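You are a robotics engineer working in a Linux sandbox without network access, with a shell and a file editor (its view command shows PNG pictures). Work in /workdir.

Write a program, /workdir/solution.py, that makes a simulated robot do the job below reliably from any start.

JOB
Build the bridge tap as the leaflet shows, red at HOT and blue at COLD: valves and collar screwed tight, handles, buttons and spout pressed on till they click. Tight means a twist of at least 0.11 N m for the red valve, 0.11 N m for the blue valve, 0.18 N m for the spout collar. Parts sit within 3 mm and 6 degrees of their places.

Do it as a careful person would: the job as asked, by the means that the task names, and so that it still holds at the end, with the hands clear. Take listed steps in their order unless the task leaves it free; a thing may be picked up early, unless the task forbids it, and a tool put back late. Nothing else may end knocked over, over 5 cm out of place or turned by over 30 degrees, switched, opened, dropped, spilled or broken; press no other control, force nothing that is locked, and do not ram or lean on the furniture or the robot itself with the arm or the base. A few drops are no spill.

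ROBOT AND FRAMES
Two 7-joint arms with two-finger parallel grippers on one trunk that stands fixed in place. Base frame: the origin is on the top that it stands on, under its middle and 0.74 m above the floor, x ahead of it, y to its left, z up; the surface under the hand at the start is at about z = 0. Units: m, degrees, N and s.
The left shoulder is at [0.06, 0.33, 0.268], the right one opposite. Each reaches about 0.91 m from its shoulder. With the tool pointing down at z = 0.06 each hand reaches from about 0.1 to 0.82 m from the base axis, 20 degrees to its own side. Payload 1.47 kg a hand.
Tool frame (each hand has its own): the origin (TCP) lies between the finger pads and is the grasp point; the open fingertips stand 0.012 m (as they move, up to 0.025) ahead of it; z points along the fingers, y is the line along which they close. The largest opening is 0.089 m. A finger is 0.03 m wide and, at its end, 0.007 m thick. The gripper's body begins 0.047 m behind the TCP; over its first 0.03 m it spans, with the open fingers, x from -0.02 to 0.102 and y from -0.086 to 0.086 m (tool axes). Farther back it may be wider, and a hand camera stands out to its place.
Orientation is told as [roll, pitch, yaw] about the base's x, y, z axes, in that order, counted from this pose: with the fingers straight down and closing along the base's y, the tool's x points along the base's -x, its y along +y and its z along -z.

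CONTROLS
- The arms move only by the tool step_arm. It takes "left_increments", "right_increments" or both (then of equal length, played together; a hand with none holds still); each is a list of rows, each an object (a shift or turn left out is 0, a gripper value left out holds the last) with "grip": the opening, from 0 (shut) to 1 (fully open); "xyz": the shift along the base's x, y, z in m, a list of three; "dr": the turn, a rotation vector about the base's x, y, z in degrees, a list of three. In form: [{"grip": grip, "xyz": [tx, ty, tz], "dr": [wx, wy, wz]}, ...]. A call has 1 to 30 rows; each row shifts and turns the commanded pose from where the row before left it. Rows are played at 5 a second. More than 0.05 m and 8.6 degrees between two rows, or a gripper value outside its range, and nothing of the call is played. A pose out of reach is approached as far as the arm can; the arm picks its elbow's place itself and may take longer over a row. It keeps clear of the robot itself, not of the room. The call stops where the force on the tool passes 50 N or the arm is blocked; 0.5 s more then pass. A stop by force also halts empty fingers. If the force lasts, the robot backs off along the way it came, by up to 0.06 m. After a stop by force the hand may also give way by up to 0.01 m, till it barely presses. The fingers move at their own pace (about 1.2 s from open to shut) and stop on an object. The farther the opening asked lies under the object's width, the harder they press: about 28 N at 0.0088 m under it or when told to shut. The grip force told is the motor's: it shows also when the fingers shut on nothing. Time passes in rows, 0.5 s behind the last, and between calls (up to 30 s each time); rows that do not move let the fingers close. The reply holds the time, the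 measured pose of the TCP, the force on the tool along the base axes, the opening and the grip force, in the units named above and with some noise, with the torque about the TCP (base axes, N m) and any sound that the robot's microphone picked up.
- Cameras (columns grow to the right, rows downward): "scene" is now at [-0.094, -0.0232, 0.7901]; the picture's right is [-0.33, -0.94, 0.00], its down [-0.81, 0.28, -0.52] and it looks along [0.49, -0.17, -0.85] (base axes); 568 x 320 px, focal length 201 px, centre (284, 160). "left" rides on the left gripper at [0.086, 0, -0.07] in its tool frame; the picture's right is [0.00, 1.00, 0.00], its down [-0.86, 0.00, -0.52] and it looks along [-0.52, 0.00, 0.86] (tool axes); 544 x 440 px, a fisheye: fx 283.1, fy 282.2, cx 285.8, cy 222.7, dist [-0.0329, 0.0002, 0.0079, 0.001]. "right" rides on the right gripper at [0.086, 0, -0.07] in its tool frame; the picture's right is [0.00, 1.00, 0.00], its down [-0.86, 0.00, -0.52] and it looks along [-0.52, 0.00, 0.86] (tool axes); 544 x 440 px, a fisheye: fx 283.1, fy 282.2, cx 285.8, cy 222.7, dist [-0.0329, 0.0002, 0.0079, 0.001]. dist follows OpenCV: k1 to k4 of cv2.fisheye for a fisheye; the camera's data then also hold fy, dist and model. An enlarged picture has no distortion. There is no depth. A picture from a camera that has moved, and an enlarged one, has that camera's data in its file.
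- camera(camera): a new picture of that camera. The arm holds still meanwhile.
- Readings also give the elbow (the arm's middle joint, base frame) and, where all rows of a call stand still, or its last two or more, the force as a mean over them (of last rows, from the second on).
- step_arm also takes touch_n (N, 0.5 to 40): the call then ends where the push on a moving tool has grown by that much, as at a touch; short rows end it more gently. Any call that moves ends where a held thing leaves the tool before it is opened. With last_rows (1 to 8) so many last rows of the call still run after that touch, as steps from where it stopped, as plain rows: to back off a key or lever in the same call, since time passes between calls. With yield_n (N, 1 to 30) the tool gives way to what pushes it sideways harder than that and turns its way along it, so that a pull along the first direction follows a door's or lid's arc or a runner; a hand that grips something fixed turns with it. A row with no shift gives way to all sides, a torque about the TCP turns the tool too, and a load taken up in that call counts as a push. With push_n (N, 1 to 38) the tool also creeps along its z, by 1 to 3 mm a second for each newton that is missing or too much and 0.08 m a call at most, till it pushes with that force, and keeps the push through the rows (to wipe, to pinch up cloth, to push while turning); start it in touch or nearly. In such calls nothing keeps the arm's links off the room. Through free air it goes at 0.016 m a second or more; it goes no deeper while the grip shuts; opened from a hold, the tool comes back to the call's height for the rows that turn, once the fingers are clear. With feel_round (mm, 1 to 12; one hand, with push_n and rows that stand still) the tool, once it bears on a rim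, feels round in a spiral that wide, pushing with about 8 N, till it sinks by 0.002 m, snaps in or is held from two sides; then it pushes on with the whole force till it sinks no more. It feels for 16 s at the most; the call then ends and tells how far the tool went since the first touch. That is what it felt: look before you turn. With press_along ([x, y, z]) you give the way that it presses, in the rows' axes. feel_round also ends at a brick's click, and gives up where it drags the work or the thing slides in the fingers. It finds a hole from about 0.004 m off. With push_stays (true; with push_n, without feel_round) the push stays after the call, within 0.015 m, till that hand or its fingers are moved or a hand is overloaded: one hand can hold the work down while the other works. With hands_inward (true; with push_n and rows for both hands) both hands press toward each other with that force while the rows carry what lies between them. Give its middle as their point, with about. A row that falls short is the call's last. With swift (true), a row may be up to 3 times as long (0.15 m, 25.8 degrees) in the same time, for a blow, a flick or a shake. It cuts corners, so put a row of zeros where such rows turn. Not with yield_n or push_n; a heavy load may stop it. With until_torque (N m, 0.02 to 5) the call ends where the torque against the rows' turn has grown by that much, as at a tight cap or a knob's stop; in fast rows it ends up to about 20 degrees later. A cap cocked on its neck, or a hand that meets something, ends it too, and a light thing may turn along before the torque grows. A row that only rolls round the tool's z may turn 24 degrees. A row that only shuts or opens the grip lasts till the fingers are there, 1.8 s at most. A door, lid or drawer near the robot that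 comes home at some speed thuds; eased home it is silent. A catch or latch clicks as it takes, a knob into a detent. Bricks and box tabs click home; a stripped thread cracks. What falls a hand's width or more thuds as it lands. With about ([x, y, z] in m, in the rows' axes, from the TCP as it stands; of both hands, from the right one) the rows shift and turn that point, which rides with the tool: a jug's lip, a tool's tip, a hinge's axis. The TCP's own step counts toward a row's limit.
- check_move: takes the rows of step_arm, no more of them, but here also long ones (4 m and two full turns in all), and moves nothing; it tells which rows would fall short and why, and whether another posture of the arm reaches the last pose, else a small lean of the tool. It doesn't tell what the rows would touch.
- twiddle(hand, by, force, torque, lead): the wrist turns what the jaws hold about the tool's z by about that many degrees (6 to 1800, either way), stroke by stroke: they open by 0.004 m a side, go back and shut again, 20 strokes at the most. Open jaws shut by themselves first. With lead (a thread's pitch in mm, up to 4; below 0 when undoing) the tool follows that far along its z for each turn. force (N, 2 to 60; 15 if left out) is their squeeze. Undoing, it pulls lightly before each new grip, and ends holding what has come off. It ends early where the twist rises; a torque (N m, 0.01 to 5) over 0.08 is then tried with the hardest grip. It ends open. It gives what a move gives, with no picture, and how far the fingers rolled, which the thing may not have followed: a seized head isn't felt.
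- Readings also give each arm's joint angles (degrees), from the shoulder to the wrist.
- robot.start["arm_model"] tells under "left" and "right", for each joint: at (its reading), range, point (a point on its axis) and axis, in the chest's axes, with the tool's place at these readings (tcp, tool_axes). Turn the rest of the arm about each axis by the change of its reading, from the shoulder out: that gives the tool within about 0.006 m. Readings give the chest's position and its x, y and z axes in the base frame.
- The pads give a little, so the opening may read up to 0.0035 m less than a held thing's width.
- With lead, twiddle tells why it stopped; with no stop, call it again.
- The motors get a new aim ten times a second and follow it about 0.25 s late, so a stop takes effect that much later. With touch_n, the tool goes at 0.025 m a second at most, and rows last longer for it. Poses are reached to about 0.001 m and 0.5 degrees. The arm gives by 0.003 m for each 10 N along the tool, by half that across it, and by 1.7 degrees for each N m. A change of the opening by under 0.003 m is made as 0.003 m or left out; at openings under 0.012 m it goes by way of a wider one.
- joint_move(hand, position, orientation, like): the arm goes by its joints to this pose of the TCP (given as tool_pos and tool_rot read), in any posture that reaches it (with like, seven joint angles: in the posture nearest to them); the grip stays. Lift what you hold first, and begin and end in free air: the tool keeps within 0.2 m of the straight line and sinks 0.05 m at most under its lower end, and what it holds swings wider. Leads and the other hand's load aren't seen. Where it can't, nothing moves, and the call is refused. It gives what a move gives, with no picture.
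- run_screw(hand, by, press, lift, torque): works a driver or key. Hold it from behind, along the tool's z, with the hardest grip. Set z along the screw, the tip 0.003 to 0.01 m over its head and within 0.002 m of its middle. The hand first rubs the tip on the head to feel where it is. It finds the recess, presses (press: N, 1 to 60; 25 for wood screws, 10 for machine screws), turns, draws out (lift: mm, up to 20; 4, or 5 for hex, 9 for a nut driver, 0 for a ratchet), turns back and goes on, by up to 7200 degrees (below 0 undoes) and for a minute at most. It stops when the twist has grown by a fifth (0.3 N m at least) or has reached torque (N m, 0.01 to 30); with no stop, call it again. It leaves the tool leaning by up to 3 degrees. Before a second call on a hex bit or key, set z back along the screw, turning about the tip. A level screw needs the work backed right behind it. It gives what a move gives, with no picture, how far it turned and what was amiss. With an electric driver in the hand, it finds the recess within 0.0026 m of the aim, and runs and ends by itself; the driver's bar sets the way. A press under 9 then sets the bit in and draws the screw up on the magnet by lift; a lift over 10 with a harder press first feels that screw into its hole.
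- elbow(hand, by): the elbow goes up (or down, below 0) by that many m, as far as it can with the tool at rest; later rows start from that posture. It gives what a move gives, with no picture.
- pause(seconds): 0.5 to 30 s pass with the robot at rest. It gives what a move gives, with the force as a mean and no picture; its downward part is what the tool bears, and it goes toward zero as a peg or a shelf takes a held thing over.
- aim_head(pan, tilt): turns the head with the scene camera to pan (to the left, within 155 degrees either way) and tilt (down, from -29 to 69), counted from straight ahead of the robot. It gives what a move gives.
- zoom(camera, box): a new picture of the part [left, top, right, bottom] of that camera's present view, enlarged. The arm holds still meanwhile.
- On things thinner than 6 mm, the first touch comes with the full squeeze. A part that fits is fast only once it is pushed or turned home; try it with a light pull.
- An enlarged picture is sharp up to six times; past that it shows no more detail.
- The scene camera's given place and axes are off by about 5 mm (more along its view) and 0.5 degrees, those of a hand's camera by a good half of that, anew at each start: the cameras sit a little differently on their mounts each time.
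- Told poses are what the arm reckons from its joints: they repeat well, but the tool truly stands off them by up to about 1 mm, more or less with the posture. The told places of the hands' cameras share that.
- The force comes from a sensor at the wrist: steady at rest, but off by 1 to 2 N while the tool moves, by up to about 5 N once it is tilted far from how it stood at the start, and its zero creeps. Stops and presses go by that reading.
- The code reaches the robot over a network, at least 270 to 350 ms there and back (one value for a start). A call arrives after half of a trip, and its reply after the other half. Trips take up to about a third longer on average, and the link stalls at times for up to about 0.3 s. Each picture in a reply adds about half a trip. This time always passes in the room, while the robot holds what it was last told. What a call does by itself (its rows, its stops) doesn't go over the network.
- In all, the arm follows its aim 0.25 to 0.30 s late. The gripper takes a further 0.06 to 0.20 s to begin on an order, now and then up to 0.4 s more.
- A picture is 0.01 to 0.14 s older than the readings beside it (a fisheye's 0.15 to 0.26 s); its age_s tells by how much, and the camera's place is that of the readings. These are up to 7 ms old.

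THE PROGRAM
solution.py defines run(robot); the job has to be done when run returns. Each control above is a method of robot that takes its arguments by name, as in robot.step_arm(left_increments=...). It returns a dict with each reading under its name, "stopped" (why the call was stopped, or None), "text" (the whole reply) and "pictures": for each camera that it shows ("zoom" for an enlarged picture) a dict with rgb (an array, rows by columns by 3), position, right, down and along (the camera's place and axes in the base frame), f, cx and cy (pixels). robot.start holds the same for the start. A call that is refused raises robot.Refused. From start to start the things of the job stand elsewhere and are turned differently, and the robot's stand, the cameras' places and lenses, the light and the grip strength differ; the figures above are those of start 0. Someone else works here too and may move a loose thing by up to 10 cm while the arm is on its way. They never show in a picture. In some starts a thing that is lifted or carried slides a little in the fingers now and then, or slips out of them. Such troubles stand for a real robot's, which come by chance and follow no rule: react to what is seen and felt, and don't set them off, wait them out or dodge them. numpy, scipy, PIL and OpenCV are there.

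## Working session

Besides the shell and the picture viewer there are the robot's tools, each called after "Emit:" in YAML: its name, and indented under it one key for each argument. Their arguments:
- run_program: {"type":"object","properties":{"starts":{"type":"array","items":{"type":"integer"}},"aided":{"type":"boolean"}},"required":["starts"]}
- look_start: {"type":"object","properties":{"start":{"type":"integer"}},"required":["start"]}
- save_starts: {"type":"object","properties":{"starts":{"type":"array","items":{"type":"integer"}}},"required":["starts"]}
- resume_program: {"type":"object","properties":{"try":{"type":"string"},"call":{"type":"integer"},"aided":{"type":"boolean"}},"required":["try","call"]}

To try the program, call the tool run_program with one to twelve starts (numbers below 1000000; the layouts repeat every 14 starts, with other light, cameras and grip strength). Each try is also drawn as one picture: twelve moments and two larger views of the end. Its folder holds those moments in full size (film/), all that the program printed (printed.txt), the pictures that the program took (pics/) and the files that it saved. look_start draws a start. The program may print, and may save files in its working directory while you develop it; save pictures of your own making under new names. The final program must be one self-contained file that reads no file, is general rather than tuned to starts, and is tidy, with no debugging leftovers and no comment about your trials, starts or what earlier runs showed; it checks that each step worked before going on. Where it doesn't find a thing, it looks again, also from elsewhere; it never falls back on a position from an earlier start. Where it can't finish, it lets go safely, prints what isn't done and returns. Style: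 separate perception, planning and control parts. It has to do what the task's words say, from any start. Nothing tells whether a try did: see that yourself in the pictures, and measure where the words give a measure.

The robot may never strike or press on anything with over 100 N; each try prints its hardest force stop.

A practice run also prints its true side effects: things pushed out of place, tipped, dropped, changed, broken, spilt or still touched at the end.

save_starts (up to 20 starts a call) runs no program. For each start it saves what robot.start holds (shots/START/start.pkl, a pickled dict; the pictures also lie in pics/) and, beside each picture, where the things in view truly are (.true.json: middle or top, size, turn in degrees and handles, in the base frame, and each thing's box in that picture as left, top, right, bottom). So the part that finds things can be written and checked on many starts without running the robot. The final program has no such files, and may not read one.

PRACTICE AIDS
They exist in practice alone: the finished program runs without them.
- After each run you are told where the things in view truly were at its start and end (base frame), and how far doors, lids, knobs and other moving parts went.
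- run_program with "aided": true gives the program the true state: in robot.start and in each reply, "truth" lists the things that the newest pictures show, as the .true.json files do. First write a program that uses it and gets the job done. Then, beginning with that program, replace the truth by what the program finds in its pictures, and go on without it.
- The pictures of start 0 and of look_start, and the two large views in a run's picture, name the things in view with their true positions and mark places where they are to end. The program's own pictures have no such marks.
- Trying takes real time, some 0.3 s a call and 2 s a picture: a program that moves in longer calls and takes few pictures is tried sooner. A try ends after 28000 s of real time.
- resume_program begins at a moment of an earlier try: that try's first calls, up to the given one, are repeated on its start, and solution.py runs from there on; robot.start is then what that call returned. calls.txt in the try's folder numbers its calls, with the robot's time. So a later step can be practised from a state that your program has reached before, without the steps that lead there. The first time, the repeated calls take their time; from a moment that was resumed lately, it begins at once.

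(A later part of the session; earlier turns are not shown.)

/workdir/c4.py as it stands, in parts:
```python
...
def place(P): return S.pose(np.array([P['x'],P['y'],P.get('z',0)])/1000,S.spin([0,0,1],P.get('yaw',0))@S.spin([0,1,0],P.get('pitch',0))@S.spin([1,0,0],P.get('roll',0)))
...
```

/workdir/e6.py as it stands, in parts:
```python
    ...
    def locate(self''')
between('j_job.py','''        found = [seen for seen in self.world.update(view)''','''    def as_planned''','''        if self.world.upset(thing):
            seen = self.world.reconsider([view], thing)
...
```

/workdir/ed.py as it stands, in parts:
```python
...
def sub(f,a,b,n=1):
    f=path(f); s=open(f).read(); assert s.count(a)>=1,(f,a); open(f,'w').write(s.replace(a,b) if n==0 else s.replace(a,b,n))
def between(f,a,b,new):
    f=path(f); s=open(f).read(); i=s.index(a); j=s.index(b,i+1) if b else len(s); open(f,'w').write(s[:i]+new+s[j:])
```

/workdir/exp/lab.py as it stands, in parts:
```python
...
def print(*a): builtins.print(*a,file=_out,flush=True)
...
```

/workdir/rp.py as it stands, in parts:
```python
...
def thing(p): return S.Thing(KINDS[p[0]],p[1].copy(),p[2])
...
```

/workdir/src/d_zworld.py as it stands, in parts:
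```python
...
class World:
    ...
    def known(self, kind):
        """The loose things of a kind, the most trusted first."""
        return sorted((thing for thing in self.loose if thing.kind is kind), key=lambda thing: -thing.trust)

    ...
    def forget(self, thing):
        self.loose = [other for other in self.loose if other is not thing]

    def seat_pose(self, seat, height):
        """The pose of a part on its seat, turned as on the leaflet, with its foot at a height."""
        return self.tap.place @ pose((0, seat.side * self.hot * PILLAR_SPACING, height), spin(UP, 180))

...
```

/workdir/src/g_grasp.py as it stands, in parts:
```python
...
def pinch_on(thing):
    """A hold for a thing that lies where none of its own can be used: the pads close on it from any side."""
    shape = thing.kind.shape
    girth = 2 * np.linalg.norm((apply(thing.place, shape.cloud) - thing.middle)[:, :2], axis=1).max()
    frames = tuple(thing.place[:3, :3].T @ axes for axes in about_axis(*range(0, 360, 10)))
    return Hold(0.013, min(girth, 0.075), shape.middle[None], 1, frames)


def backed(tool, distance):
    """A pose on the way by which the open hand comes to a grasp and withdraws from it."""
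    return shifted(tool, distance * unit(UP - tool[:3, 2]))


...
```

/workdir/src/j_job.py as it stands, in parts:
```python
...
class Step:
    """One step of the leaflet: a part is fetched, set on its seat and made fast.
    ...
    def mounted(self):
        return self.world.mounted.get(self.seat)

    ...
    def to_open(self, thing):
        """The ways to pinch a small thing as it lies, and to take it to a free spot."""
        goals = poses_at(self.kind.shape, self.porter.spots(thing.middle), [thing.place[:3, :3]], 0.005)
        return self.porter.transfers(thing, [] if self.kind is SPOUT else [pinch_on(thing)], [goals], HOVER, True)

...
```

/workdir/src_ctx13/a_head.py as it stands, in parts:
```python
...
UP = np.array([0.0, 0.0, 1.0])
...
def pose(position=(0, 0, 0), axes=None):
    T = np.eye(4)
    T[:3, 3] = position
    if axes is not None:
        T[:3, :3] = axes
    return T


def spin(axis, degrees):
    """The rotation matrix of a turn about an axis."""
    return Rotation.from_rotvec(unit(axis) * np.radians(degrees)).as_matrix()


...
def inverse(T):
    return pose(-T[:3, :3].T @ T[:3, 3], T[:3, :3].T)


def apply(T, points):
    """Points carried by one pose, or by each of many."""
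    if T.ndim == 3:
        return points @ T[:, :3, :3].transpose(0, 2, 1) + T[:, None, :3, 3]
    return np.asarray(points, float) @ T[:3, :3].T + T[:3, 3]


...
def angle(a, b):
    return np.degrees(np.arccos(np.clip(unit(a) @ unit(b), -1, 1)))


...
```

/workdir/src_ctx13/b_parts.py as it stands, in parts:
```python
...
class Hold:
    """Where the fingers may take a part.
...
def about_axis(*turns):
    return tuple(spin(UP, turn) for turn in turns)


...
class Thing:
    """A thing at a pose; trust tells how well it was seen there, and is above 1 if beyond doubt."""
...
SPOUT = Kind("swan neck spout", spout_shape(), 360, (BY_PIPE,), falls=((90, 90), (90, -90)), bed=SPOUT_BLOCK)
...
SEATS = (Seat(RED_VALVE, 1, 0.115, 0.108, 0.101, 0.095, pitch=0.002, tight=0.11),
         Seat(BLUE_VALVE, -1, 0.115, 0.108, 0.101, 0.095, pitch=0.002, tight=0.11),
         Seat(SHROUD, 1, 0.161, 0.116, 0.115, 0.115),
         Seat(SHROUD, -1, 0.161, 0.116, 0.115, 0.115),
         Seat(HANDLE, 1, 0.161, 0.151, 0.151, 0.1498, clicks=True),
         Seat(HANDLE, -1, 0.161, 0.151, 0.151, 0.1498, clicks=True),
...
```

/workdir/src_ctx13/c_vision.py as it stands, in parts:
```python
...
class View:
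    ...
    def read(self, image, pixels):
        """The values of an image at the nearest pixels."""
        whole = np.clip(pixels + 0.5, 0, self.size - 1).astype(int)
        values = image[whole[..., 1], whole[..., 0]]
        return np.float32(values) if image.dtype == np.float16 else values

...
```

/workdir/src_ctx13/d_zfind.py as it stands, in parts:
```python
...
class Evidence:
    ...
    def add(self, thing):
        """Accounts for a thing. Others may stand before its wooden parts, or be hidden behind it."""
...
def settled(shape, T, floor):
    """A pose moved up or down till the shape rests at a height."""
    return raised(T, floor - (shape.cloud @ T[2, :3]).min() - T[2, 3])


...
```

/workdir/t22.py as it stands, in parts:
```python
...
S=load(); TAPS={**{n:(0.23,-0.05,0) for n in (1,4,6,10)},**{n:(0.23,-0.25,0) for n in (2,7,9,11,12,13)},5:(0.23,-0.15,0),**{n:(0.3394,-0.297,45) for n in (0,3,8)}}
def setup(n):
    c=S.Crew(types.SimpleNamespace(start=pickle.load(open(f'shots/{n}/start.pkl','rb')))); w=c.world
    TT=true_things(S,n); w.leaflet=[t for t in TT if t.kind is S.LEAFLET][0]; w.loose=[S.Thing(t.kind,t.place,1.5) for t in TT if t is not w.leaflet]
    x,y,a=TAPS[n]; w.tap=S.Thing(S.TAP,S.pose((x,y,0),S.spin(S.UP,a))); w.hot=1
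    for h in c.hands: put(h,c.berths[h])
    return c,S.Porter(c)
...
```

```bash
cd /workdir; export OMP_NUM_THREADS=1 OPENBLAS_NUM_THREADS=1; cat > t68.py <<'E'
import glob,re,numpy as np
TAPS={**{n:(0.23,-0.05,0) for n in (1,4,6,10)},**{n:(0.23,-0.25,0) for n in (2,7,9,11,12,13)},5:(0.23,-0.15,0),**{n:(0.3394,-0.297,45) for n in (0,3,8)}}
seen=set(); out=[]
for f in sorted(glob.glob('runs/*_start*/out.txt')):
    n=int(f.split('start')[1].split('/')[0]); L=open(f).read().split('\n')
    if any('INJECT' in l.upper() for l in L): continue
    for i,l in enumerate(L):
        m=re.search(r'TROUBLE the (.*) slipped out',l)
        if not m or (n,m[1]) in seen: continue
        for l2 in L[i+1:i+40]:
            p=re.search(r'(?:plan|NO PLAN) \[\s*([-\d.]+)\s+([-\d.]+)\s+([-\d.]+)',l2)
            if p:
                x,y,a=TAPS[n%14]; d=np.array([float(p[1])-x*1000,float(p[2])-y*1000]); a=np.radians(a)
                u=np.array([d[0]*np.cos(a)+d[1]*np.sin(a),-d[0]*np.sin(a)+d[1]*np.cos(a)])
                out.append((round(max(abs(u[0])-50,abs(u[1])-145)),n,m[1][-6:],p[3])); seen.add((n,m[1])); break
print(len(out),sorted(out))
E
python t68.py
```

```text
23 [(9, 84, 'button', '9.2'), (18, 40, ' valve', '12.0'), (22, 40, ' valve', '12.0'), (56, 73, 'collar', '12.7'), (57, 32, 'button', '7.8'), (61, 33, 'shroud', '15.5'), (65, 79, ' valve', '12.0'), (70, 1, 'handle', '11.0'), (78, 39, ' valve', '12.0'), (82, 2, 'button', '7.8'), (94, 2, ' valve', '12.1'), (96, 30, ' valve', '12.0'), (96, 30, ' valve', '12.2'), (100, 36, ' valve', '32.1'), (104, 73, 'shroud', '15.5'), (164, 73, 'handle', '11.0'), (165, 41, ' valve', '12.0'), (196, 36, 'button', '7.8'), (205, 31, 'handle', '11.0'), (244, 5, 'collar', '15.5'), (268, 37, 'shroud', '15.5'), (274, 1, ' spout', '92.8'), (292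, 41, 'handle', '11.0')]
```

```bash
cd /workdir; export OMP_NUM_THREADS=1 OPENBLAS_NUM_THREADS=1; python - <<'E'
from ed import *
between('g_grasp.py','''    shape = thing.kind.shape
    girth''','''def backed(''','''    spread = apply(thing.place, thing.kind.shape.cloud) - thing.middle
    girth = 2 * np.linalg.norm(spread[:, :2], axis=1).max()
    line = apply(inverse(thing.place), thing.middle + np.outer((0, 0.3, 0.6), UP) * spread[:, 2].max())
    frames = tuple(thing.place[:3, :3].T @ axes @ spin((0, 1, 0), lean)
                   for axes in about_axis(*range(0, 360, 10)) for lean in (0, 7.5))
    return Hold(0.013, min(girth, 0.075), line, 1, frames)


''')
E
cat > t69.py <<'E'
from t22 import *
for n,k,tilt,l,yaw in [(0,6,180,(2,155),0),(1,6,180,(-60,120),0),(1,7,90,(-60,80),40),(1,7,48,(-62,-73),40),(2,7,48,(-60,-97),140),(0,7,90,(60,-25),45),(2,9,90,(-76,-90),45)]:
    c,f=setup(n); w=c.world; seat=S.SEATS[k]
    for s in S.SEATS[:k]:
        w.forget(w.known(s.kind)[0]); w.mounted[s]=S.Thing(s.kind,w.seat_pose(s,s.home))
    old=w.known(seat.kind)[0]; w.forget(old); kind=seat.kind
    R=w.tap.place[:3,:3]@S.spin(S.UP,yaw)@S.spin((0,1,0),tilt); p=S.apply(w.tap.place,np.r_[l,0]/1000)
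    th=S.Thing(kind,S.settled(kind.shape,S.pose(p-R@kind.shape.middle,R),0),1.5); w.loose.append(th)
    st=S.Step(f,seat); t0=time.time(); o=st.to_open(th)
    print(n,kind.name,l,[(h.side,round(tr.cost,1),tr.hold and round(S.angle((th.place@tr.grasp)[:3,2],-S.UP))) for h,tr in o],'%.0fs'%(time.time()-t0),flush=True)
E
timeout 550 python t69.py
```

```text
0 red index button (2, 155) [('left', np.float64(3.0), 15), ('right', np.float64(4.3), 15)] 8s
1 red index button (-60, 120) [('left', np.float64(3.8), 15), ('right', np.float64(2.8), 15)] 8s
1 blue index button (-60, 80) [] 10s
1 blue index button (-62, -73) [('left', np.float64(2.4), 15), ('right', np.float64(3.8), 15)] 9s
2 blue index button (-60, -97) [] 9s
0 blue index button (60, -25) [('left', np.float64(2.5), 8), ('right', np.float64(2.0), 8)] 10s
2 spout collar (-76, -90) [] 19s
```

```bash
cd /workdir; grep -l " DRAG" runs/*/out.txt | tr '\n' ' '; cat exp/resume.py exp/r.py; cat exp/inject.py | head -50; grep -n "def postures" -A32 src/f_plan.py
```

```text
runs/031_start37/out.txt runs/038_start79/out.txt runs/040_start84/out.txt 

# ---- practice harness: goes on from a moment of an earlier try ----
import types
def _resumed(robot):
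    name, index, clicked = RESUME
    d = pickle.load(open('/workdir/runs/%s/log.pkl' % name, 'rb')); now = dict(robot.start)
    start = pickle.load(open('/workdir/shots/%d/start.pkl' % int(name.split('start')[1]), 'rb'))
    class Proxy:
        def __getattr__(s, a): return start if a == 'start' else getattr(robot, a)
    crew = Crew(Proxy()); crew.link.readings.update(now); _D['link'] = crew.link; _D['n'] = 0
    for h in crew.hands:
        v = [v for v in d['views'] if v['hand'] == h.side and v['t'] <= now['t']][-1]
        h.mount, h.target = inverse(v['tool']) @ v['camera'], h.tool; crew.calibrated.add(h)
    s = [e for e in d['events'] if 'world' in e and e['t'] <= now['t'] + 0.5][-1]['world']; w = crew.world
    kinds = {k.name: k for k in BLOCKS + PARTS + (TAP, LEAFLET)}; th = lambda p: Thing(kinds[p[0]], p[1].copy(), p[2])
    w.tap, w.leaflet, w.hot, w.loose = th(s['tap']), th(s['leaflet']), s['hot'], [th(p) for p in s['loose']]
    w.mounted = {SEATS[k]: th(p) for k, p in s['mounted'].items()}; w.fallen = {kinds[n] for n in s['fallen']}
    step = Step(Porter(crew), SEATS[index]); step.handled = True; crew.link.clicks += clicked
    w.unsure = [Thing(step.kind, w.seat_pose(step.seat, step.seat.rest))]
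    try: step.do(); print('done')
    except Trouble as t: print('Stopped', t)
    for h in crew.hands: crew.park(h)
_run = _resumed
RESUME = ('033_start1', 10, 1)


# ---- practice harness: lets each part go once, to exercise the recovery ----
_I = dict(mode=None, rng=None, lost=None)
def _drop(h, where):
    _I['mode'] = None; _I['lost'] = h.load.kind; _log('INJECT', where, h.load.kind.name, _mm(h.held.middle))
    h.link.call('step_arm', **{h.side + '_increments': [{'grip': min(1, (h.gap + 0.02) / FULL_GAP)}] + [{}] * 8})
    raise Trouble('injected')
@_wrap(Step, 'do')
def _(old, f):
    _I['rng'] = _I['rng'] or np.random.default_rng(int(abs(f.crew.hands[0].tool[0, 3]) * 1e6))
    _I['mode'] = _I['rng'].choice(['no', 'low', 'carry'], p=(1, 0, 0) if f.kind.bed is VALVE_BLOCK else (0.0, 0.5, 0.5) if f.kind is SPOUT else (0.15, 0.35, 0.5)); _D['troubles'] = 0
    return old(f)
@_wrap(Hand, 'swing')
def _(old, h, q):
    ok = old(h, q)
    if h.load and _I['mode'] == 'carry' and _I['rng'].random() < 0.6: _drop(h, 'carry')
    return ok
@_wrap(Porter, 'pick')
def _(old, f, h, thing, tr):
    old(f, h, thing, tr)
    if _I['mode'] == 'low':
        for _ in range(10):
            goal = nudged(raised(h.tool, 0.03), np.r_[0, 0, 0, np.radians(_I['rng'].uniform(10, 40)) * level(_I['rng'].uniform(0, 360))])
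            if f.crew.space(h, h.gap + 0.02).postures([[h.tool, goal]], h.joints)[1][0] < 9: h.glide(goal); break
        _drop(h, 'low')
@_wrap(Porter, 'free')
def _(old, f, h):
    if h.load and _I['lost']:
        h.link.call('step_arm', **{h.side + '_increments': [{'grip': 0.0}]}); _I['lost'] = None
    return old(f, h)
@_wrap(Crew, 'locate')
def _(old, c, kind, *a, **k):
    got = old(c, kind, *a, **k)
    if kind in c.world.fallen:
        ts = [t for t in c.link.readings.get('truth', []) if t['name'] == kind.name]
        t = min(ts, key=lambda t: apart(t['centre'], got.middle), default=None)
        _log(' LOCATED', kind.name, _mm(got.middle), 'tilt %.0f' % angle(got.place[:3, 2], UP), 'truth', t and (_mm(np.array(t['centre']) - got.middle), t.get('tilt')))
    return got
106:    def postures(self, chains, now, steady=False):
107-        """For chains of tool poses (n x m x 4 x 4), the best posture to begin each with, and its cost.
108-
109-        With steady, the last joint is to be near the middle of its range.
110-        """
111-        chains = np.asarray(chains)
112-        costs, best = np.full(len(chains), np.inf), np.zeros((len(chains), 7))
113-        live = np.flatnonzero(self.within_reach(chains).all(1)) if len(chains) else []
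114-        if len(live):
115-            live = live[self.hand_clearance(chains[live].reshape(-1, 4, 4)).reshape(len(live), -1).min(1) > 0]
116-        if len(live) == 0:
117-            return best, costs
118-        seeds = [np.vstack([now, self.arm.seeds(chains[i, 0])]) for i in live]
119-        owner = np.repeat(live, len(seeds[0]))
120-        Q, good = self.arm.solve(chains[owner, 0], np.vstack(seeds), rounds=24, ease=0.3)
121-        track, owner = Q[good, None], owner[good]
122-        for k in range(1, chains.shape[1]):
123-            Q, good = self.arm.solve(chains[owner, k], track[:, -1], rounds=8)
124-            good &= np.abs(Q - track[:, -1])[:, :6].max(1) < 35
125-            track, owner = np.concatenate([track, Q[:, None]], 1)[good], owner[good]
126-        good = self.arm.slack(track).min(1) > 6
127-        track, owner = track[good], owner[good]
128-        cost = self.arm.strain(track.reshape(-1, 7)).reshape(track.shape[:2]).mean(1)
129-        cost += np.abs(track[:, 0] - now) @ JOINT_SWEEP * 0.25 + steady * np.abs(track[:, 0, 6]) / 60
130-        while (cost < costs[owner] - 0.1).any():
131-            order = np.argsort(cost)
132-            order = order[cost[order] < costs[owner[order]] - 0.1]
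133-            next_ = order[np.unique(owner[order], return_index=True)[1]]
134-            room = self.clearance(track[next_].reshape(-1, 7)).reshape(len(next_), -1)
135-            total = cost[next_] + np.where(room > 0, 20 * np.maximum(0.015 - room, 0), np.inf).mean(1)
136-            better = total < costs[owner[next_]]
137-            best[owner[next_[better]]], costs[owner[next_[better]]] = track[next_[better], 0], total[better]
138-            for i in next_:
```

```bash
cd /workdir; for r in 031_start37 038_start79; do grep -B6 -A9 -m1 " DRAG" runs/$r/out.txt | sed "s/  */ /g;s/'//g;s/, /,/g" | cut -c1-150; echo; done; grep -n -A4 "drag" exp/debug.py | cut -c1-200
```

```text
 55.3 fixtures ([231.6 -251.1],np.float64(-0.1),np.int64(1)) [574.6 -217.8]
 55.3 view (4,5,6,7) 2.9s valve block 1.69,spout block 0.39,valve shroud 1.78,spout collar 1.70,cross handle 1.54,cross handle 1.50,red button 1.89,bl
 55.3 view (11,12,13,14) 1.5s spout block 1.51,spout 1.64,valve shroud 1.88,valve shroud 1.82,spout collar 1.87,red button 1.79,nylon bush 1.67 | miss
 55.3 ===== red valve at HOT call 39 [622,136]
 73.7 view 15 1.0s valve block 1.75,blue valve 1.68,red valve 1.64,red button 1.87 | missing 
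 73.7 NO PLAN [163.8 -66.9 12.1] 6.0s
 73.7 DRAG [163.8 -66.9 12.1]
 101.4 view 16 0.9s blue valve 1.68,red valve 1.56 | missing 
 120.9 view 17 1.2s valve block 1.84,red valve 1.66,blue valve 1.54 | missing 
 120.9 plan [153.6 -70.2 12.5] tilt 88 left RELAY>90 cost 0.9 gap 79.0 lean 2/90 2.1s
 131.3 view 18 0.9s valve block 0.44,red valve 1.78,blue valve 1.55 | missing 
 131.3 again [0.7 0.3 0.2][-0.6 -0.3 1.1]
 141.7 held 19 [-0.4 0.3 0.3][-0.0 0.5 -0.5] 0.68
 141.7 picked gap 0.066 26.5
 151.6 held 20 [-0.2 0.0 0.1][-0.1 -1.1 0.0] 0.62
 157.3 let go [404.2 -98.7 12.0] tilt 90 lowest -0.0

 61.0 fixtures ([228.1 -252.3],np.float64(0.0),np.int64(1)) [570.3 -218.4]
 61.0 view (4,5,6,7) 3.3s spout block 0.56,valve block 1.73,valve shroud 1.80,spout collar 1.81,cross handle 1.58,cross handle 1.54,red button 1.93,bl
 61.0 view (11,12,13,14) 2.0s spout block 1.55,spout 1.68,valve shroud 1.90,valve shroud 1.80,spout collar 1.84,red button 1.74,nylon bush 1.68 | miss
 61.0 ===== red valve at HOT call 40 [623,272]
 91.7 view 15 1.4s valve block 1.79,blue valve 1.70,red valve 1.66 | missing 
 91.7 NO PLAN [160.3 -66.8 12.4] 7.1s
 91.7 DRAG [160.3 -66.8 12.4]
 124.5 view 16 1.6s blue valve 1.67,red valve 1.60 | missing 
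 146.5 view 17 1.3s valve block 1.78,red valve 1.69,blue valve 1.65 | missing 
 146.5 plan [143.4 -76.9 12.1] tilt 90 left RELAY>90 cost 0.7 gap 79.0 lean 0/90 5.3s
 161.4 view 18 1.0s red valve 1.72 | missing 
 161.4 again [-0.3 0.1 0.8][-1.5 -0.6 -0.5]
 172.3 held 19 [-0.3 0.6 0.4][-0.6 0.0 -0.0] 0.78
 172.3 picked gap 0.0657 27.0
 183.9 held 20 [0.0 -0.0 -0.0][0.2 -0.1 0.1] 0.80
 190.4 let go [405.0 -105.4 9.3] tilt 90 lowest -2.7

115:@_wrap(Porter, 'drag')
116-def _(old, f, thing): _log(' DRAG', _mm(thing.middle)); old(f, thing)
117-@_wrap(Hand, 'let_go')
118-def _(old, h, gap):
119-    t = h.held; low = apply(t.place, t.kind.shape.cloud)[:, 2].min()
```

```bash
cd /workdir; export OMP_NUM_THREADS=1 OPENBLAS_NUM_THREADS=1; python - <<'E'
from ed import *
sub('j_job.py','''[] if self.kind is SPOUT else [pinch_on(thing)]''','''[] if self.kind.bed else [pinch_on(thing)]''')
sub('g_grasp.py','''Hold(0.013, min(girth, 0.075), line''','''Hold(0.013, girth, line''')
E
echo "RESUME = ('040_start84', 7, 0)" > exp/r.py; ./mk.sh exp/debug.py exp/resume.py exp/r.py; sed -n 555,560p runs/040_start84/calls.txt | cut -c1-150; grep -n "choose" -A12 exp/debug.py | cut -c1-220 | head -24
```

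```text
555 1014.3 s joint_move
556 1015.8 s joint_move
557 1017.0 s step_arm
558 1017.3 s zoom
559 1020.3 s joint_move
560 1021.5 s joint_move
68:@_wrap(Step, 'choose')
69-def _(old, f, thing, *a):
70-    t = time.process_time(); h, tr, d = old(f, thing, *a)
71-    if h is None: _log(' NO PLAN', _mm(thing.middle), '%.1fs' % (time.process_time() - t))
72-    else: _log(' plan', _mm(thing.middle), 'tilt %.0f' % angle(thing.place[:3, 2], UP), h.side, 'direct' if d else 'RELAY>%.0f' % angle(tr.goals[0, :3, 2], UP), 'cost %.1f gap %.1f lean %.0f/%.0f' % (tr.cost, tr.gap *
73-    return h, tr, d
74-@_wrap(Porter, 'found_again')
75-def _(old, f, h, thing):
76-    seen = old(f, h, thing); seen or _log(' NOT THERE'); return seen
77-@_wrap(Porter, 'as_planned')
78-def _(old, f, h, seen, thing, tr):
79-    ok = old(f, h, seen, thing, tr); _log(' again' if ok else ' NOT AS PLANNED', _step(seen.place, thing.place)); return ok
80-@_wrap(Porter, 'pick')
```

Emit:
resume_program:
  try: "040_start84"
  call: 576

```text
start 84: the program ran to its end; ended at 1244 s after 111 calls; force stops 0; side effects: none; picture: runs/042_start84/film.png
truly, at the start (base frame, m): valve shroud middle [0.413, -0.673, 0.016], turned -138.0 degrees; valve shroud middle [0.315, -0.503, 0.016], turned 49.0 degrees; nylon bush middle [0.271, -0.341, 0.013], turned -16.0 degrees; red valve middle [0.173, -0.208, 0.012], turned -105.0 degrees; cross handle middle [0.067, -0.176, 0.011], turned -37.0 degrees; red index button middle [0.294, -0.117, 0.008], turned -53.0 degrees; blue valve middle [0.138, -0.073, 0.012], turned -141.0 degrees; cross handle middle [0.125, 0.043, 0.011], turned -45.0 degrees; blue index button middle [0.303, -0.062, 0.008], turned 56.0 degrees; spout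 collar middle [0.413, -0.165, 0.013], turned -97.0 degrees; swan neck spout middle [0.719, -0.425, 0.092], turned 45.0 degrees; leaflet middle [0.534, -0.062, 0.133], turned -47.0 degrees; valve block middle [0.141, -0.141, 0.01], turned -45.0 degrees
truly, at the end (base frame, m): valve shroud middle [0.403, -0.36, 0.131], turned -114.0 degrees; valve shroud middle [0.275, -0.233, 0.131], turned 113.0 degrees; nylon bush middle [0.271, -0.341, 0.013], turned -16.0 degrees; red valve middle [0.276, -0.233, 0.128], turned -16.0 degrees; cross handle middle [0.276, -0.233, 0.161], turned 45.0 degrees; red index button middle [0.276, -0.233, 0.175], turned -62.0 degrees; blue valve middle [0.403, -0.361, 0.128], turned -17.0 degrees; cross handle middle [0.403, -0.361, 0.161], turned -135.0 degrees; blue index button middle [0.403, -0.361, 0.175], turned -80.0 degrees; spout collar middle [0.413, -0.165, 0.013], turned -97.0 degrees; swan neck spout middle [0.719, -0.425, 0.092], turned 45.0 degrees
done
```

```bash
cd /workdir; sed "s/  */ /g;s/'//g;s/, /,/g" runs/042_start84/out.txt | cut -c1-150 | head -50; echo; awk '/===== blue index/,/===== nylon/' runs/040_start82/out.txt | sed "s/  */ /g;s/'//g;s/, /,/g" | cut -c1-130 | head -70
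```

```text
1045.7 ===== blue index button at COLD call 0 [128,116]
1054.0 align 1 [-0.7 -1.2] -> [401.9 -360.4] yaw 44.92 rise -0.2 share 0.69
1054.0 on_seat 1 None 0.18 0.64
1060.3 view 2 1.2s spout collar 1.79,blue button(fallen) 1.58 | missing 
1089.0 reconsider [3,4] blue index button tilt 91 -> (tilt 90,[398.8 -271.8 9.2],1.50) 1.9s
1089.0 plan [398.8 -271.8 9.2] tilt 90 right RELAY>90 cost 2.1 gap 29.2 lean 8/83 9.3s
1110.4 reconsider [5] blue index button tilt 90 -> (tilt 90,[397.6 -271.2 9.2],1.50) 0.3s
1110.4 again [-1.1 0.0 0.0][-0.0 -0.0 4.4]
1118.9 held 6 [0.3 -0.8 0.2][0.2 -0.1 0.3] 0.71
1118.9 picked gap 0.02 28.0
1123.7 held 7 [-0.0 -0.0 -0.1][0.0 -0.1 0.1] 0.71
1129.9 let go [481.0 -245.8 8.9] tilt 90 lowest -0.4
1148.9 view 8 0.9s spout collar 1.84,blue button(fallen) 1.65 | missing 
1164.6 reconsider [9,10,11] blue index button tilt 91 -> (tilt 90,[481.4 -244.9 9.2],1.50) 2.6s
1164.6 plan [481.4 -244.9 9.2] tilt 90 right direct cost 2.4 gap 31.0 lean 0/90 0.9s
1178.6 reconsider [12] blue index button tilt 90 -> (tilt 90,[481.3 -243.9 9.2],1.50) 0.4s
1178.6 again [-0.0 1.0 0.0][0.0 -0.0 0.5]
1187.1 held 13 [0.8 0.0 0.5][-0.0 1.1 0.0] 0.65
1187.1 picked gap 0.0189 28.1
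1200.0 held 14 [0.2 0.1 -0.3][-0.0 1.8 0.1] 0.67
1200.0 align 14 [-0.1 -0.8] -> [401.8 -361.3] yaw 44.92 rise 1.1 share 0.59
1202.3 held 15 [0.1 -0.0 -0.1][0.0 0.6 -0.0] 0.68
1202.3 align 15 [-0.4 0.3] -> [401.4 -361.0] yaw 44.92 rise 0.8 share 0.56
1206.9 lower r steps 0 foot [402.2 -361.6 170.1] off [0.6 0.9 1.6] F [ 1. 2.9 -0.2]
1214.9 align 16 [0.5 -1.8] -> [402.0 -362.8] yaw 44.91 rise 1.8 share 0.42
1214.9 on_seat 16 [-0.0 0.0 1.0][-0.1 0.1 0.0] 0.59 0.00
1223.4 align 17 [0.1 3.2] -> [402.1 -359.6] yaw 44.92 rise -0.1 share 0.71
1223.4 on_seat 17 [-0.1 0.1 1.0][-0.2 -0.0 0.0] 0.82 0.18
1233.9 heard snap F [-4.7,-0.1,14.7]
1235.4 pressed from z [207.9] by [-0.2 -0.1 -0.9]
1236.9 align 18 [-0.1 -0.1] -> [402.0 -359.8] yaw 44.92 rise -0.2 share 0.70
1236.9 on_seat 18 [0.1 0.0 -0.7][-0.2 0.2 -0.0] 0.82 0.12
1244.2 END troubles 0 MB [209,171] cpu 29

1092.4 ===== blue index button at COLD call 595 [306,167]
1100.4 view 85 1.2s valve block 1.77,blue button 1.80 | missing 
1100.4 plan [276.8 5.9 7.8] tilt 0 right direct cost 1.8 gap 31.0 lean 0/0 5.4s
1113.3 view 86 1.0s blue button 1.79 | missing 
1113.3 again [1.3 -0.8 0.0][0.0 0.0 0.0]
1122.5 held 87 [-0.0 0.1 -0.0][0.0 -0.3 0.0] 0.80
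1122.5 picked gap 0.0189 27.6
1127.5 REFUSED joint_move was refused: it found no way there; nothing moved
1127.5 REFUSED joint_move was refused: it found no way there; nothing moved
1130.2 REFUSED joint_move was refused: it found no way there; nothing moved
1146.5 held 88 [0.2 -0.0 1.7][0.1 0.1 0.0] 0.76
1146.5 align 88 [0.1 0.0] -> [229.9 -338.8] yaw 0.14 rise -0.8 share 0.63
1149.0 held 89 [0.0 -0.0 0.0][0.1 0.1 0.0] 0.75
1149.0 align 89 [-0.1 -0.2] -> [229.8 -339.0] yaw 0.14 rise -0.8 share 0.60
1166.9 lower r steps 9 foot [230.7 -337.7 169.6] off [-1.4 0.7 1.1] F [ 0.2 -0.2 7.7]
1169.8 held 90 [-0.0 -0.0 -0.0][0.1 0.0 0.0] 0.75
1169.8 align 90 [-0.1 -0.2] -> [229.7 -339.2] yaw 0.14 rise -1.0 share 0.60
1187.7 lower r steps 9 foot [230.4 -338.5 169.5] off [-0.8 0.7 1.0] F [-0.8 -0.2 7.8]
1190.7 held 91 [-0.0 -0.0 0.0][0.1 -0.1 0.0] 0.76
1190.7 align 91 [0.3 0.1] -> [229.9 -339.2] yaw 0.14 rise -0.9 share 0.62
1207.5 lower r steps 8 foot [230.3 -338.4 169.5] off [-0.8 0.2 1.0] F [ 0.2 -0.3 7.9]
1210.4 held 92 [-0.0 -0.0 -0.0][0.1 0.1 0.0] 0.72
1210.4 align 92 [-0.4 -0.1] -> [229.5 -339.3] yaw 0.14 rise -1.0 share 0.61
1226.7 STUCK r steps 8 foot [229.9 -340.9 173.1] off [1.5 0.6 4.6] F [-1.5 -1.1 9.9]
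1229.6 held 93 [-0.0 -0.0 0.0][0.1 -0.2 0.0] 0.75
1229.6 align 93 [0.0 0.1] -> [229.5 -339.2] yaw 0.14 rise -0.9 share 0.60
1249.2 lower r steps 10 foot [230.1 -338.2 169.3] off [-1.0 0.4 0.8] F [-0.1 -0.3 7.5]
1252.2 held 94 [-0.0 -0.0 -0.0][0.1 0.0 0.0] 0.75
1252.2 align 94 [-0.0 0.1] -> [229.5 -339.1] yaw 0.14 rise -0.9 share 0.58
1271.9 lower r steps 10 foot [230.4 -338.4 169.3] off [-0.9 0.8 0.8] F [-0.7 -0.2 7.9]
1274.9 TROUBLE the blue index button at COLD did not go in [do,bring,insert] call 713
1278.6 held 95 [0.0 -0.0 -0.0][0.1 0.1 0.0] 0.76
1282.1 REFUSED joint_move was refused: it found no way there; nothing moved
1282.1 REFUSED joint_move was refused: it found no way there; nothing moved
1292.4 held 96 [-0.0 -0.0 -0.0][-0.0 0.3 0.0] 0.78
1295.7 stopped 728 stopped in row 2 (right hand): the held thing left the tool; the commanded pose is now the measured one
1296.5 stopped 729 stopped in row 1 (right hand): the held thing left the tool; the commanded pose is now the measured one
1311.8 align 97 [0.4 0.2] -> [229.9 -338.9] yaw 0.11 rise -0.7 share 0.59
1311.8 on_seat 97 None 0.24 0.61
1326.4 view (98,99,100,101) 1.9s valve block 1.87,spout collar 1.74,blue button(fallen) 1.75 | missing [nylon bush]
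1333.9 view 102 1.3s blue button(fallen) 1.85 | missing [nylon bush]
1353.2 reconsider [103,104,105] blue index button tilt 180 -> (tilt 180,[330.7 -144.6 7.8],1.50) 2.8s
1353.2 plan [330.7 -144.6 7.8] tilt 180 right RELAY>105 cost 3.9 gap 26.0 lean 45/135 32.2s
1397.8 reconsider [106] blue index button tilt 180 -> (tilt 180,[328.4 -143.6 7.8],1.50) 0.2s
1397.8 again [-2.3 1.0 0.0][0.0 0.0 -0.0]
1405.8 held 107 [0.6 -0.0 -2.9][0.1 3.5 0.1] 0.68
1405.8 picked gap 0.0189 27.6
1415.4 held 108 [0.1 -0.0 -0.0][-0.0 -0.7 0.0] 0.66
1421.2 let go [275.1 -494.7 20.4] tilt 105 lowest 10.0
1437.2 view 109 0.7s spout collar 1.73,blue button(fallen) 1.70 | missing [nylon bush]
1461.0 reconsider [110,111,112] blue index button tilt 90 -> (tilt 90,[302.2 -495.1 9.2],1.50) 2.0s
1461.0 plan [302.2 -495.1 9.2] tilt 90 right direct cost 2.9 gap 31.0 lean 0/90 1.9s
1478.3 reconsider [113] blue index button tilt 90 -> (tilt 90,[302.6 -495.7 9.2],1.50) 0.3s
1478.3 again [0.4 -0.7 0.0][-0.0 0.0 0.1]
1486.7 held 114 [-0.4 -0.1 -0.4][0.0 0.3 0.0] 0.63
1486.7 picked gap 0.0189 27.8
1499.7 held 115 [0.3 0.1 -0.4][-0.0 2.4 0.0] 0.73
1499.7 align 115 [0.9 0.3] -> [230.8 -338.6] yaw 0.12 rise 1.0 share 0.53
1501.9 held 116 [0.1 0.1 -0.0][-0.0 0.2 0.1] 0.63
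1501.9 align 116 [-0.4 0.4] -> [230.3 -338.2] yaw 0.13 rise 0.7 share 0.62
1506.2 lower r steps 0 foot [230.7 -338.9 169.8] off [-0.6 -0.4 1.3] F [-0.4 0.1 0.4]
1515.2 align 117 [-0.1 -0.6] -> [230.2 -338.8] yaw 0.16 rise 0.4 share 0.62
1515.2 on_seat 117 [0.0 -0.0 -0.1][0.0 0.0 -0.0] 0.55 0.00
1530.3 align 118 [0.8 0.1] -> [231.0 -338.7] yaw 0.15 rise -1.2 share 0.53
1530.3 on_seat 118 [0.1 -0.0 1.1][0.0 0.2 -0.0] 0.66 0.13
1552.7 NO CLICK from z [212.1] by [0.2 0.0 -0.1]
1554.2 align 119 [-0.2 -0.6] -> [230.8 -339.3] yaw 0.14 rise 0.5 share 0.51
1554.2 on_seat 119 [0.1 0.0 0.4][0.0 0.1 0.0] 0.71 0.12
1554.2 TROUBLE the blue index button at COLD did not click [do,press] call 864
1563.5 align 120 [0.1 1.0] -> [230.9 -338.3] yaw 0.12 rise -1.4 share 0.59
```

```bash
cd /workdir; awk '/===== blue index/,/===== nylon/' runs/040_start82/out.txt | sed "s/  */ /g;s/'//g;s/, /,/g" | cut -c1-130 | tail -n +71 | grep -v "view\|reconsider\|again\|picked"; cat seg.sh mv.sh; sed -n 230,245p src/b_parts.py; grep -n "^class Seat" -A12 src/b_parts.py
```

```text
1563.5 on_seat 120 [-0.0 0.0 1.1][-0.1 0.0 -0.0] 0.70 0.18
1568.8 align 121 [0.0 -0.6] -> [231.0 -338.9] yaw 0.11 rise -0.0 share 0.55
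1568.8 on_seat 121 [0.0 0.0 0.3][-0.1 0.1 0.0] 0.71 0.17
1591.0 NO CLICK from z [212.0] by [-0.2 0.0 -0.1]
1592.5 align 122 [0.1 0.2] -> [231.1 -338.7] yaw 0.10 rise -0.7 share 0.53
1592.5 on_seat 122 [-0.0 0.0 0.5][-0.1 0.1 0.0] 0.67 0.18
1592.5 TROUBLE the blue index button at COLD did not click [do,press] call 890
1601.9 align 123 [0.4 -0.4] -> [231.4 -339.1] yaw 0.09 rise 1.0 share 0.58
1601.9 on_seat 123 [-0.0 0.0 0.4][-0.0 -0.0 -0.0] 0.65 0.23
1601.9 plan [231.4 -339.1 175.1] tilt 0 left RELAY>0 cost 1.8 gap 31.0 lean 15/15 3.3s
1637.0 held 124 [-1.1 -0.0 -1.7][-0.0 3.8 0.0] 0.39
1643.5 held 125 [-0.9 0.0 -1.7][-0.0 4.4 -0.0] 0.41
1649.4 let go [375.1 -155.1 7.0] tilt 0 lowest -0.7
1689.2 plan [381.9 -158.1 8.7] tilt 48 left direct cost 1.5 gap 31.0 lean 3/45 1.0s
1708.7 held 131 [2.4 0.0 -3.0][0.0 -3.0 -0.0] 0.85
1716.8 held 132 [-0.0 0.1 0.0][-0.0 0.1 -0.0] 0.69
1716.8 align 132 [-1.3 -0.3] -> [230.2 -339.4] yaw 0.08 rise 0.6 share 0.51
1719.1 held 133 [-0.0 0.0 -0.0][0.0 0.0 0.0] 0.57
1719.1 align 133 [0.3 0.2] -> [230.5 -339.2] yaw 0.08 rise 0.3 share 0.59
1735.6 STUCK l steps 8 foot [230.6 -340.2 170.9] off [0.3 0.9 2.4] F [-0.4 -1.1 8.2]
1738.5 held 134 [0.0 0.0 0.0][0.0 0.0 0.0] 0.56
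1738.5 align 134 [-0.2 -0.1] -> [230.3 -339.3] yaw 0.08 rise 0.5 share 0.59
1755.2 STUCK l steps 8 foot [230.2 -340.0 171.1] off [0.3 0.6 2.6] F [ 0.2 -0.1 7.3]
1758.3 held 135 [0.0 -0.0 0.0][0.0 0.0 0.0] 0.58
1758.3 align 135 [0.1 -0.1] -> [230.4 -339.4] yaw 0.07 rise 0.4 share 0.56
1774.8 STUCK l steps 8 foot [230.9 -340.0 171.0] off [-0.2 0.8 2.5] F [ 0.7 -0.3 7.6]
1777.7 held 136 [-0.0 0.0 0.0][0.0 0.0 0.0] 0.60
1777.7 align 136 [-0.3 0.1] -> [230.1 -339.2] yaw 0.05 rise -0.7 share 0.59
1794.4 STUCK l steps 8 foot [229.9 -339.8 170.9] off [0.4 0.4 2.4] F [-0.2 0.5 7.8]
1797.4 held 137 [0.0 -0.0 0.0][0.0 -0.1 0.0] 0.60
1797.4 align 137 [0.0 0.1] -> [230.1 -339.2] yaw 0.05 rise 0.4 share 0.61
1813.6 lower l steps 8 foot [230.4 -340.1 170.8] off [0.2 0.9 2.3] F [-0.2 -0.6 8. ]
1816.7 held 138 [-0.0 0.0 -0.0][0.0 -0.0 0.0] 0.58
1816.7 align 138 [-0.2 -0.2] -> [229.9 -339.3] yaw 0.02 rise -0.6 share 0.58
1833.0 STUCK l steps 8 foot [230.2 -340.2 171.1] off [0.1 0.9 2.6] F [ 0.7 -0.2 7.7]
1836.1 TROUBLE the blue index button at COLD did not go in [do,bring,insert] call 1037
1841.1 held 139 [0.1 -0.1 0.1][0.0 0.3 0.0] 0.76
1849.4 held 140 [0.0 -0.1 0.1][0.0 0.1 0.0] 0.82
1855.0 let go [375.5 -255.8 10.7] tilt 0 lowest 3.0
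1888.4 align 141 [0.4 1.6] -> [230.3 -337.8] yaw 0.04 rise -1.6 share 0.48
1888.4 on_seat 141 None 0.29 0.59
1917.1 plan [376.1 -256.6 7.8] tilt 0 right direct cost 2.1 gap 31.0 lean 0/0 4.8s
1940.1 held 147 [0.3 -0.0 0.2][-0.0 0.3 0.0] 0.64
1944.7 REFUSED joint_move was refused: it found no way there; nothing moved
1947.2 REFUSED joint_move was refused: it found no way there; nothing moved
1957.5 held 148 [-0.3 0.0 -0.2][0.0 -1.6 0.0] 0.82
1957.5 align 148 [-0.7 -1.3] -> [229.7 -339.1] yaw 0.04 rise -0.8 share 0.63
1960.0 held 149 [0.1 0.0 -0.0][0.0 0.2 0.0] 0.72
1960.0 align 149 [0.1 0.1] -> [229.8 -339.0] yaw 0.05 rise -1.0 share 0.62
1964.6 lower r steps 0 foot [230.0 -339.5 168.0] off [0.5 0.3 -0.5] F [0.1 0.1 1.4]
1972.6 align 150 [-0.2 -0.0] -> [229.5 -339.0] yaw 0.05 rise -1.2 share 0.58
1972.6 on_seat 150 [-0.2 0.0 2.1][-0.2 -0.5 0.0] 0.74 0.20
1977.7 align 151 [0.3 0.3] -> [229.8 -338.7] yaw 0.04 rise -0.7 share 0.59
1977.7 on_seat 151 [-0.2 -0.0 1.7][-0.0 -0.4 -0.0] 0.77 0.17
1988.0 heard snap F [-2.3,0.5,20.5]
1989.5 pressed from z [208.1] by [0.3 0.1 -1.2]
1991.0 align 152 [0.1 -0.1] -> [229.9 -338.8] yaw 0.04 rise -0.8 share 0.57
1991.0 on_seat 152 [-0.2 -0.0 1.1][-0.0 -0.4 0.0] 0.79 0.16
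1991.0 ===== nylon bush call 1131 [306,178]
#!/bin/bash
# seg.sh run t0 t1 [drop regex]
awk -v a=$2 -v b=$3 '$1+0>=a && $1+0<=b' runs/$1/out.txt | grep -v -E "REFUSED|heard thud|${4:-zzzz}" | sed -E "s/  */ /g;s/'//g;s/, /,/g;s/ \| missing *$//;s/; the commanded.*//;s/-0\.0/0/g;s/\b0\.0\b/0/g;s/\[do,/[/;s/ [0-9.]+s( |$)/ /" | cut -c1-${W:-130}
#!/bin/bash
# mv.sh run_start from to : compact moves
awk -v a=$2 -v b=$3 '$1>=a && $1<=b' /workdir/runs/$1/moves.txt | sed -E "s/'//g; s/, dr: \[-?0.0, -?0.0, -?0.0\]//; s/\[ *-?[0-9]+\. +-?[0-9]+\..*\] +(stopped|$|snap|thud)/\1/; s/, /,/g; s/\b0\.([0-9])/.\1/g; s/  */ /g; s/stopped in row/ROW/; s/ hand\)//; s/the force on the tool//" | cut -c1-${W:-230}
LABEL = np.array([-0.039, PILLAR_SPACING, 0.03])

# The steps of the leaflet, in its order.
SEATS = (Seat(RED_VALVE, 1, 0.115, 0.108, 0.101, 0.095, pitch=0.002, tight=0.11),
         Seat(BLUE_VALVE, -1, 0.115, 0.108, 0.101, 0.095, pitch=0.002, tight=0.11),
         Seat(SHROUD, 1, 0.161, 0.116, 0.115, 0.115),
         Seat(SHROUD, -1, 0.161, 0.116, 0.115, 0.115),
         Seat(HANDLE, 1, 0.161, 0.151, 0.151, 0.1498, clicks=True),
         Seat(HANDLE, -1, 0.161, 0.151, 0.151, 0.1498, clicks=True),
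         Seat(RED_BUTTON, 1, 0.172, 0.1685, 0.1682, 0.167, clicks=True),
         Seat(BLUE_BUTTON, -1, 0.172, 0.1685, 0.1682, 0.167, clicks=True),
         Seat(BUSH, 0, 0.1296, 0.119, 0.114, 0.114),
         Seat(COLLAR, 0, 0.139, 0.1245, 0.1245, 0.12, pitch=0.0015, tight=0.18),
         Seat(SPOUT, 0, 0.1453, 0.1165, 0.1165, 0.1155, clicks=True))


174:class Seat:
175-    """Where a part goes on the tap: side is 1 at HOT, -1 at COLD and 0 between them.
176-
177-    The heights are those of the part's foot when it is just clear of its seat, when the fingers take
178-    it no lower, when it rests loosely and when it is home. A screwed part has a pitch and the twist
179-    that makes it tight.
180-    """
181-    kind: Kind
182-    side: int
183-    mouth: float
184-    carried: float
185-    rest: float
186-    home: float
```

```bash
cd /workdir; W=200 ./mv.sh 040_start82 1526 1553 | awk 'NR<8 || NR%3==0'; export OMP_NUM_THREADS=1 OPENBLAS_NUM_THREADS=1; python rp.py 040_start82 88 118 119 133 148 151
```

```text
(no output)
```

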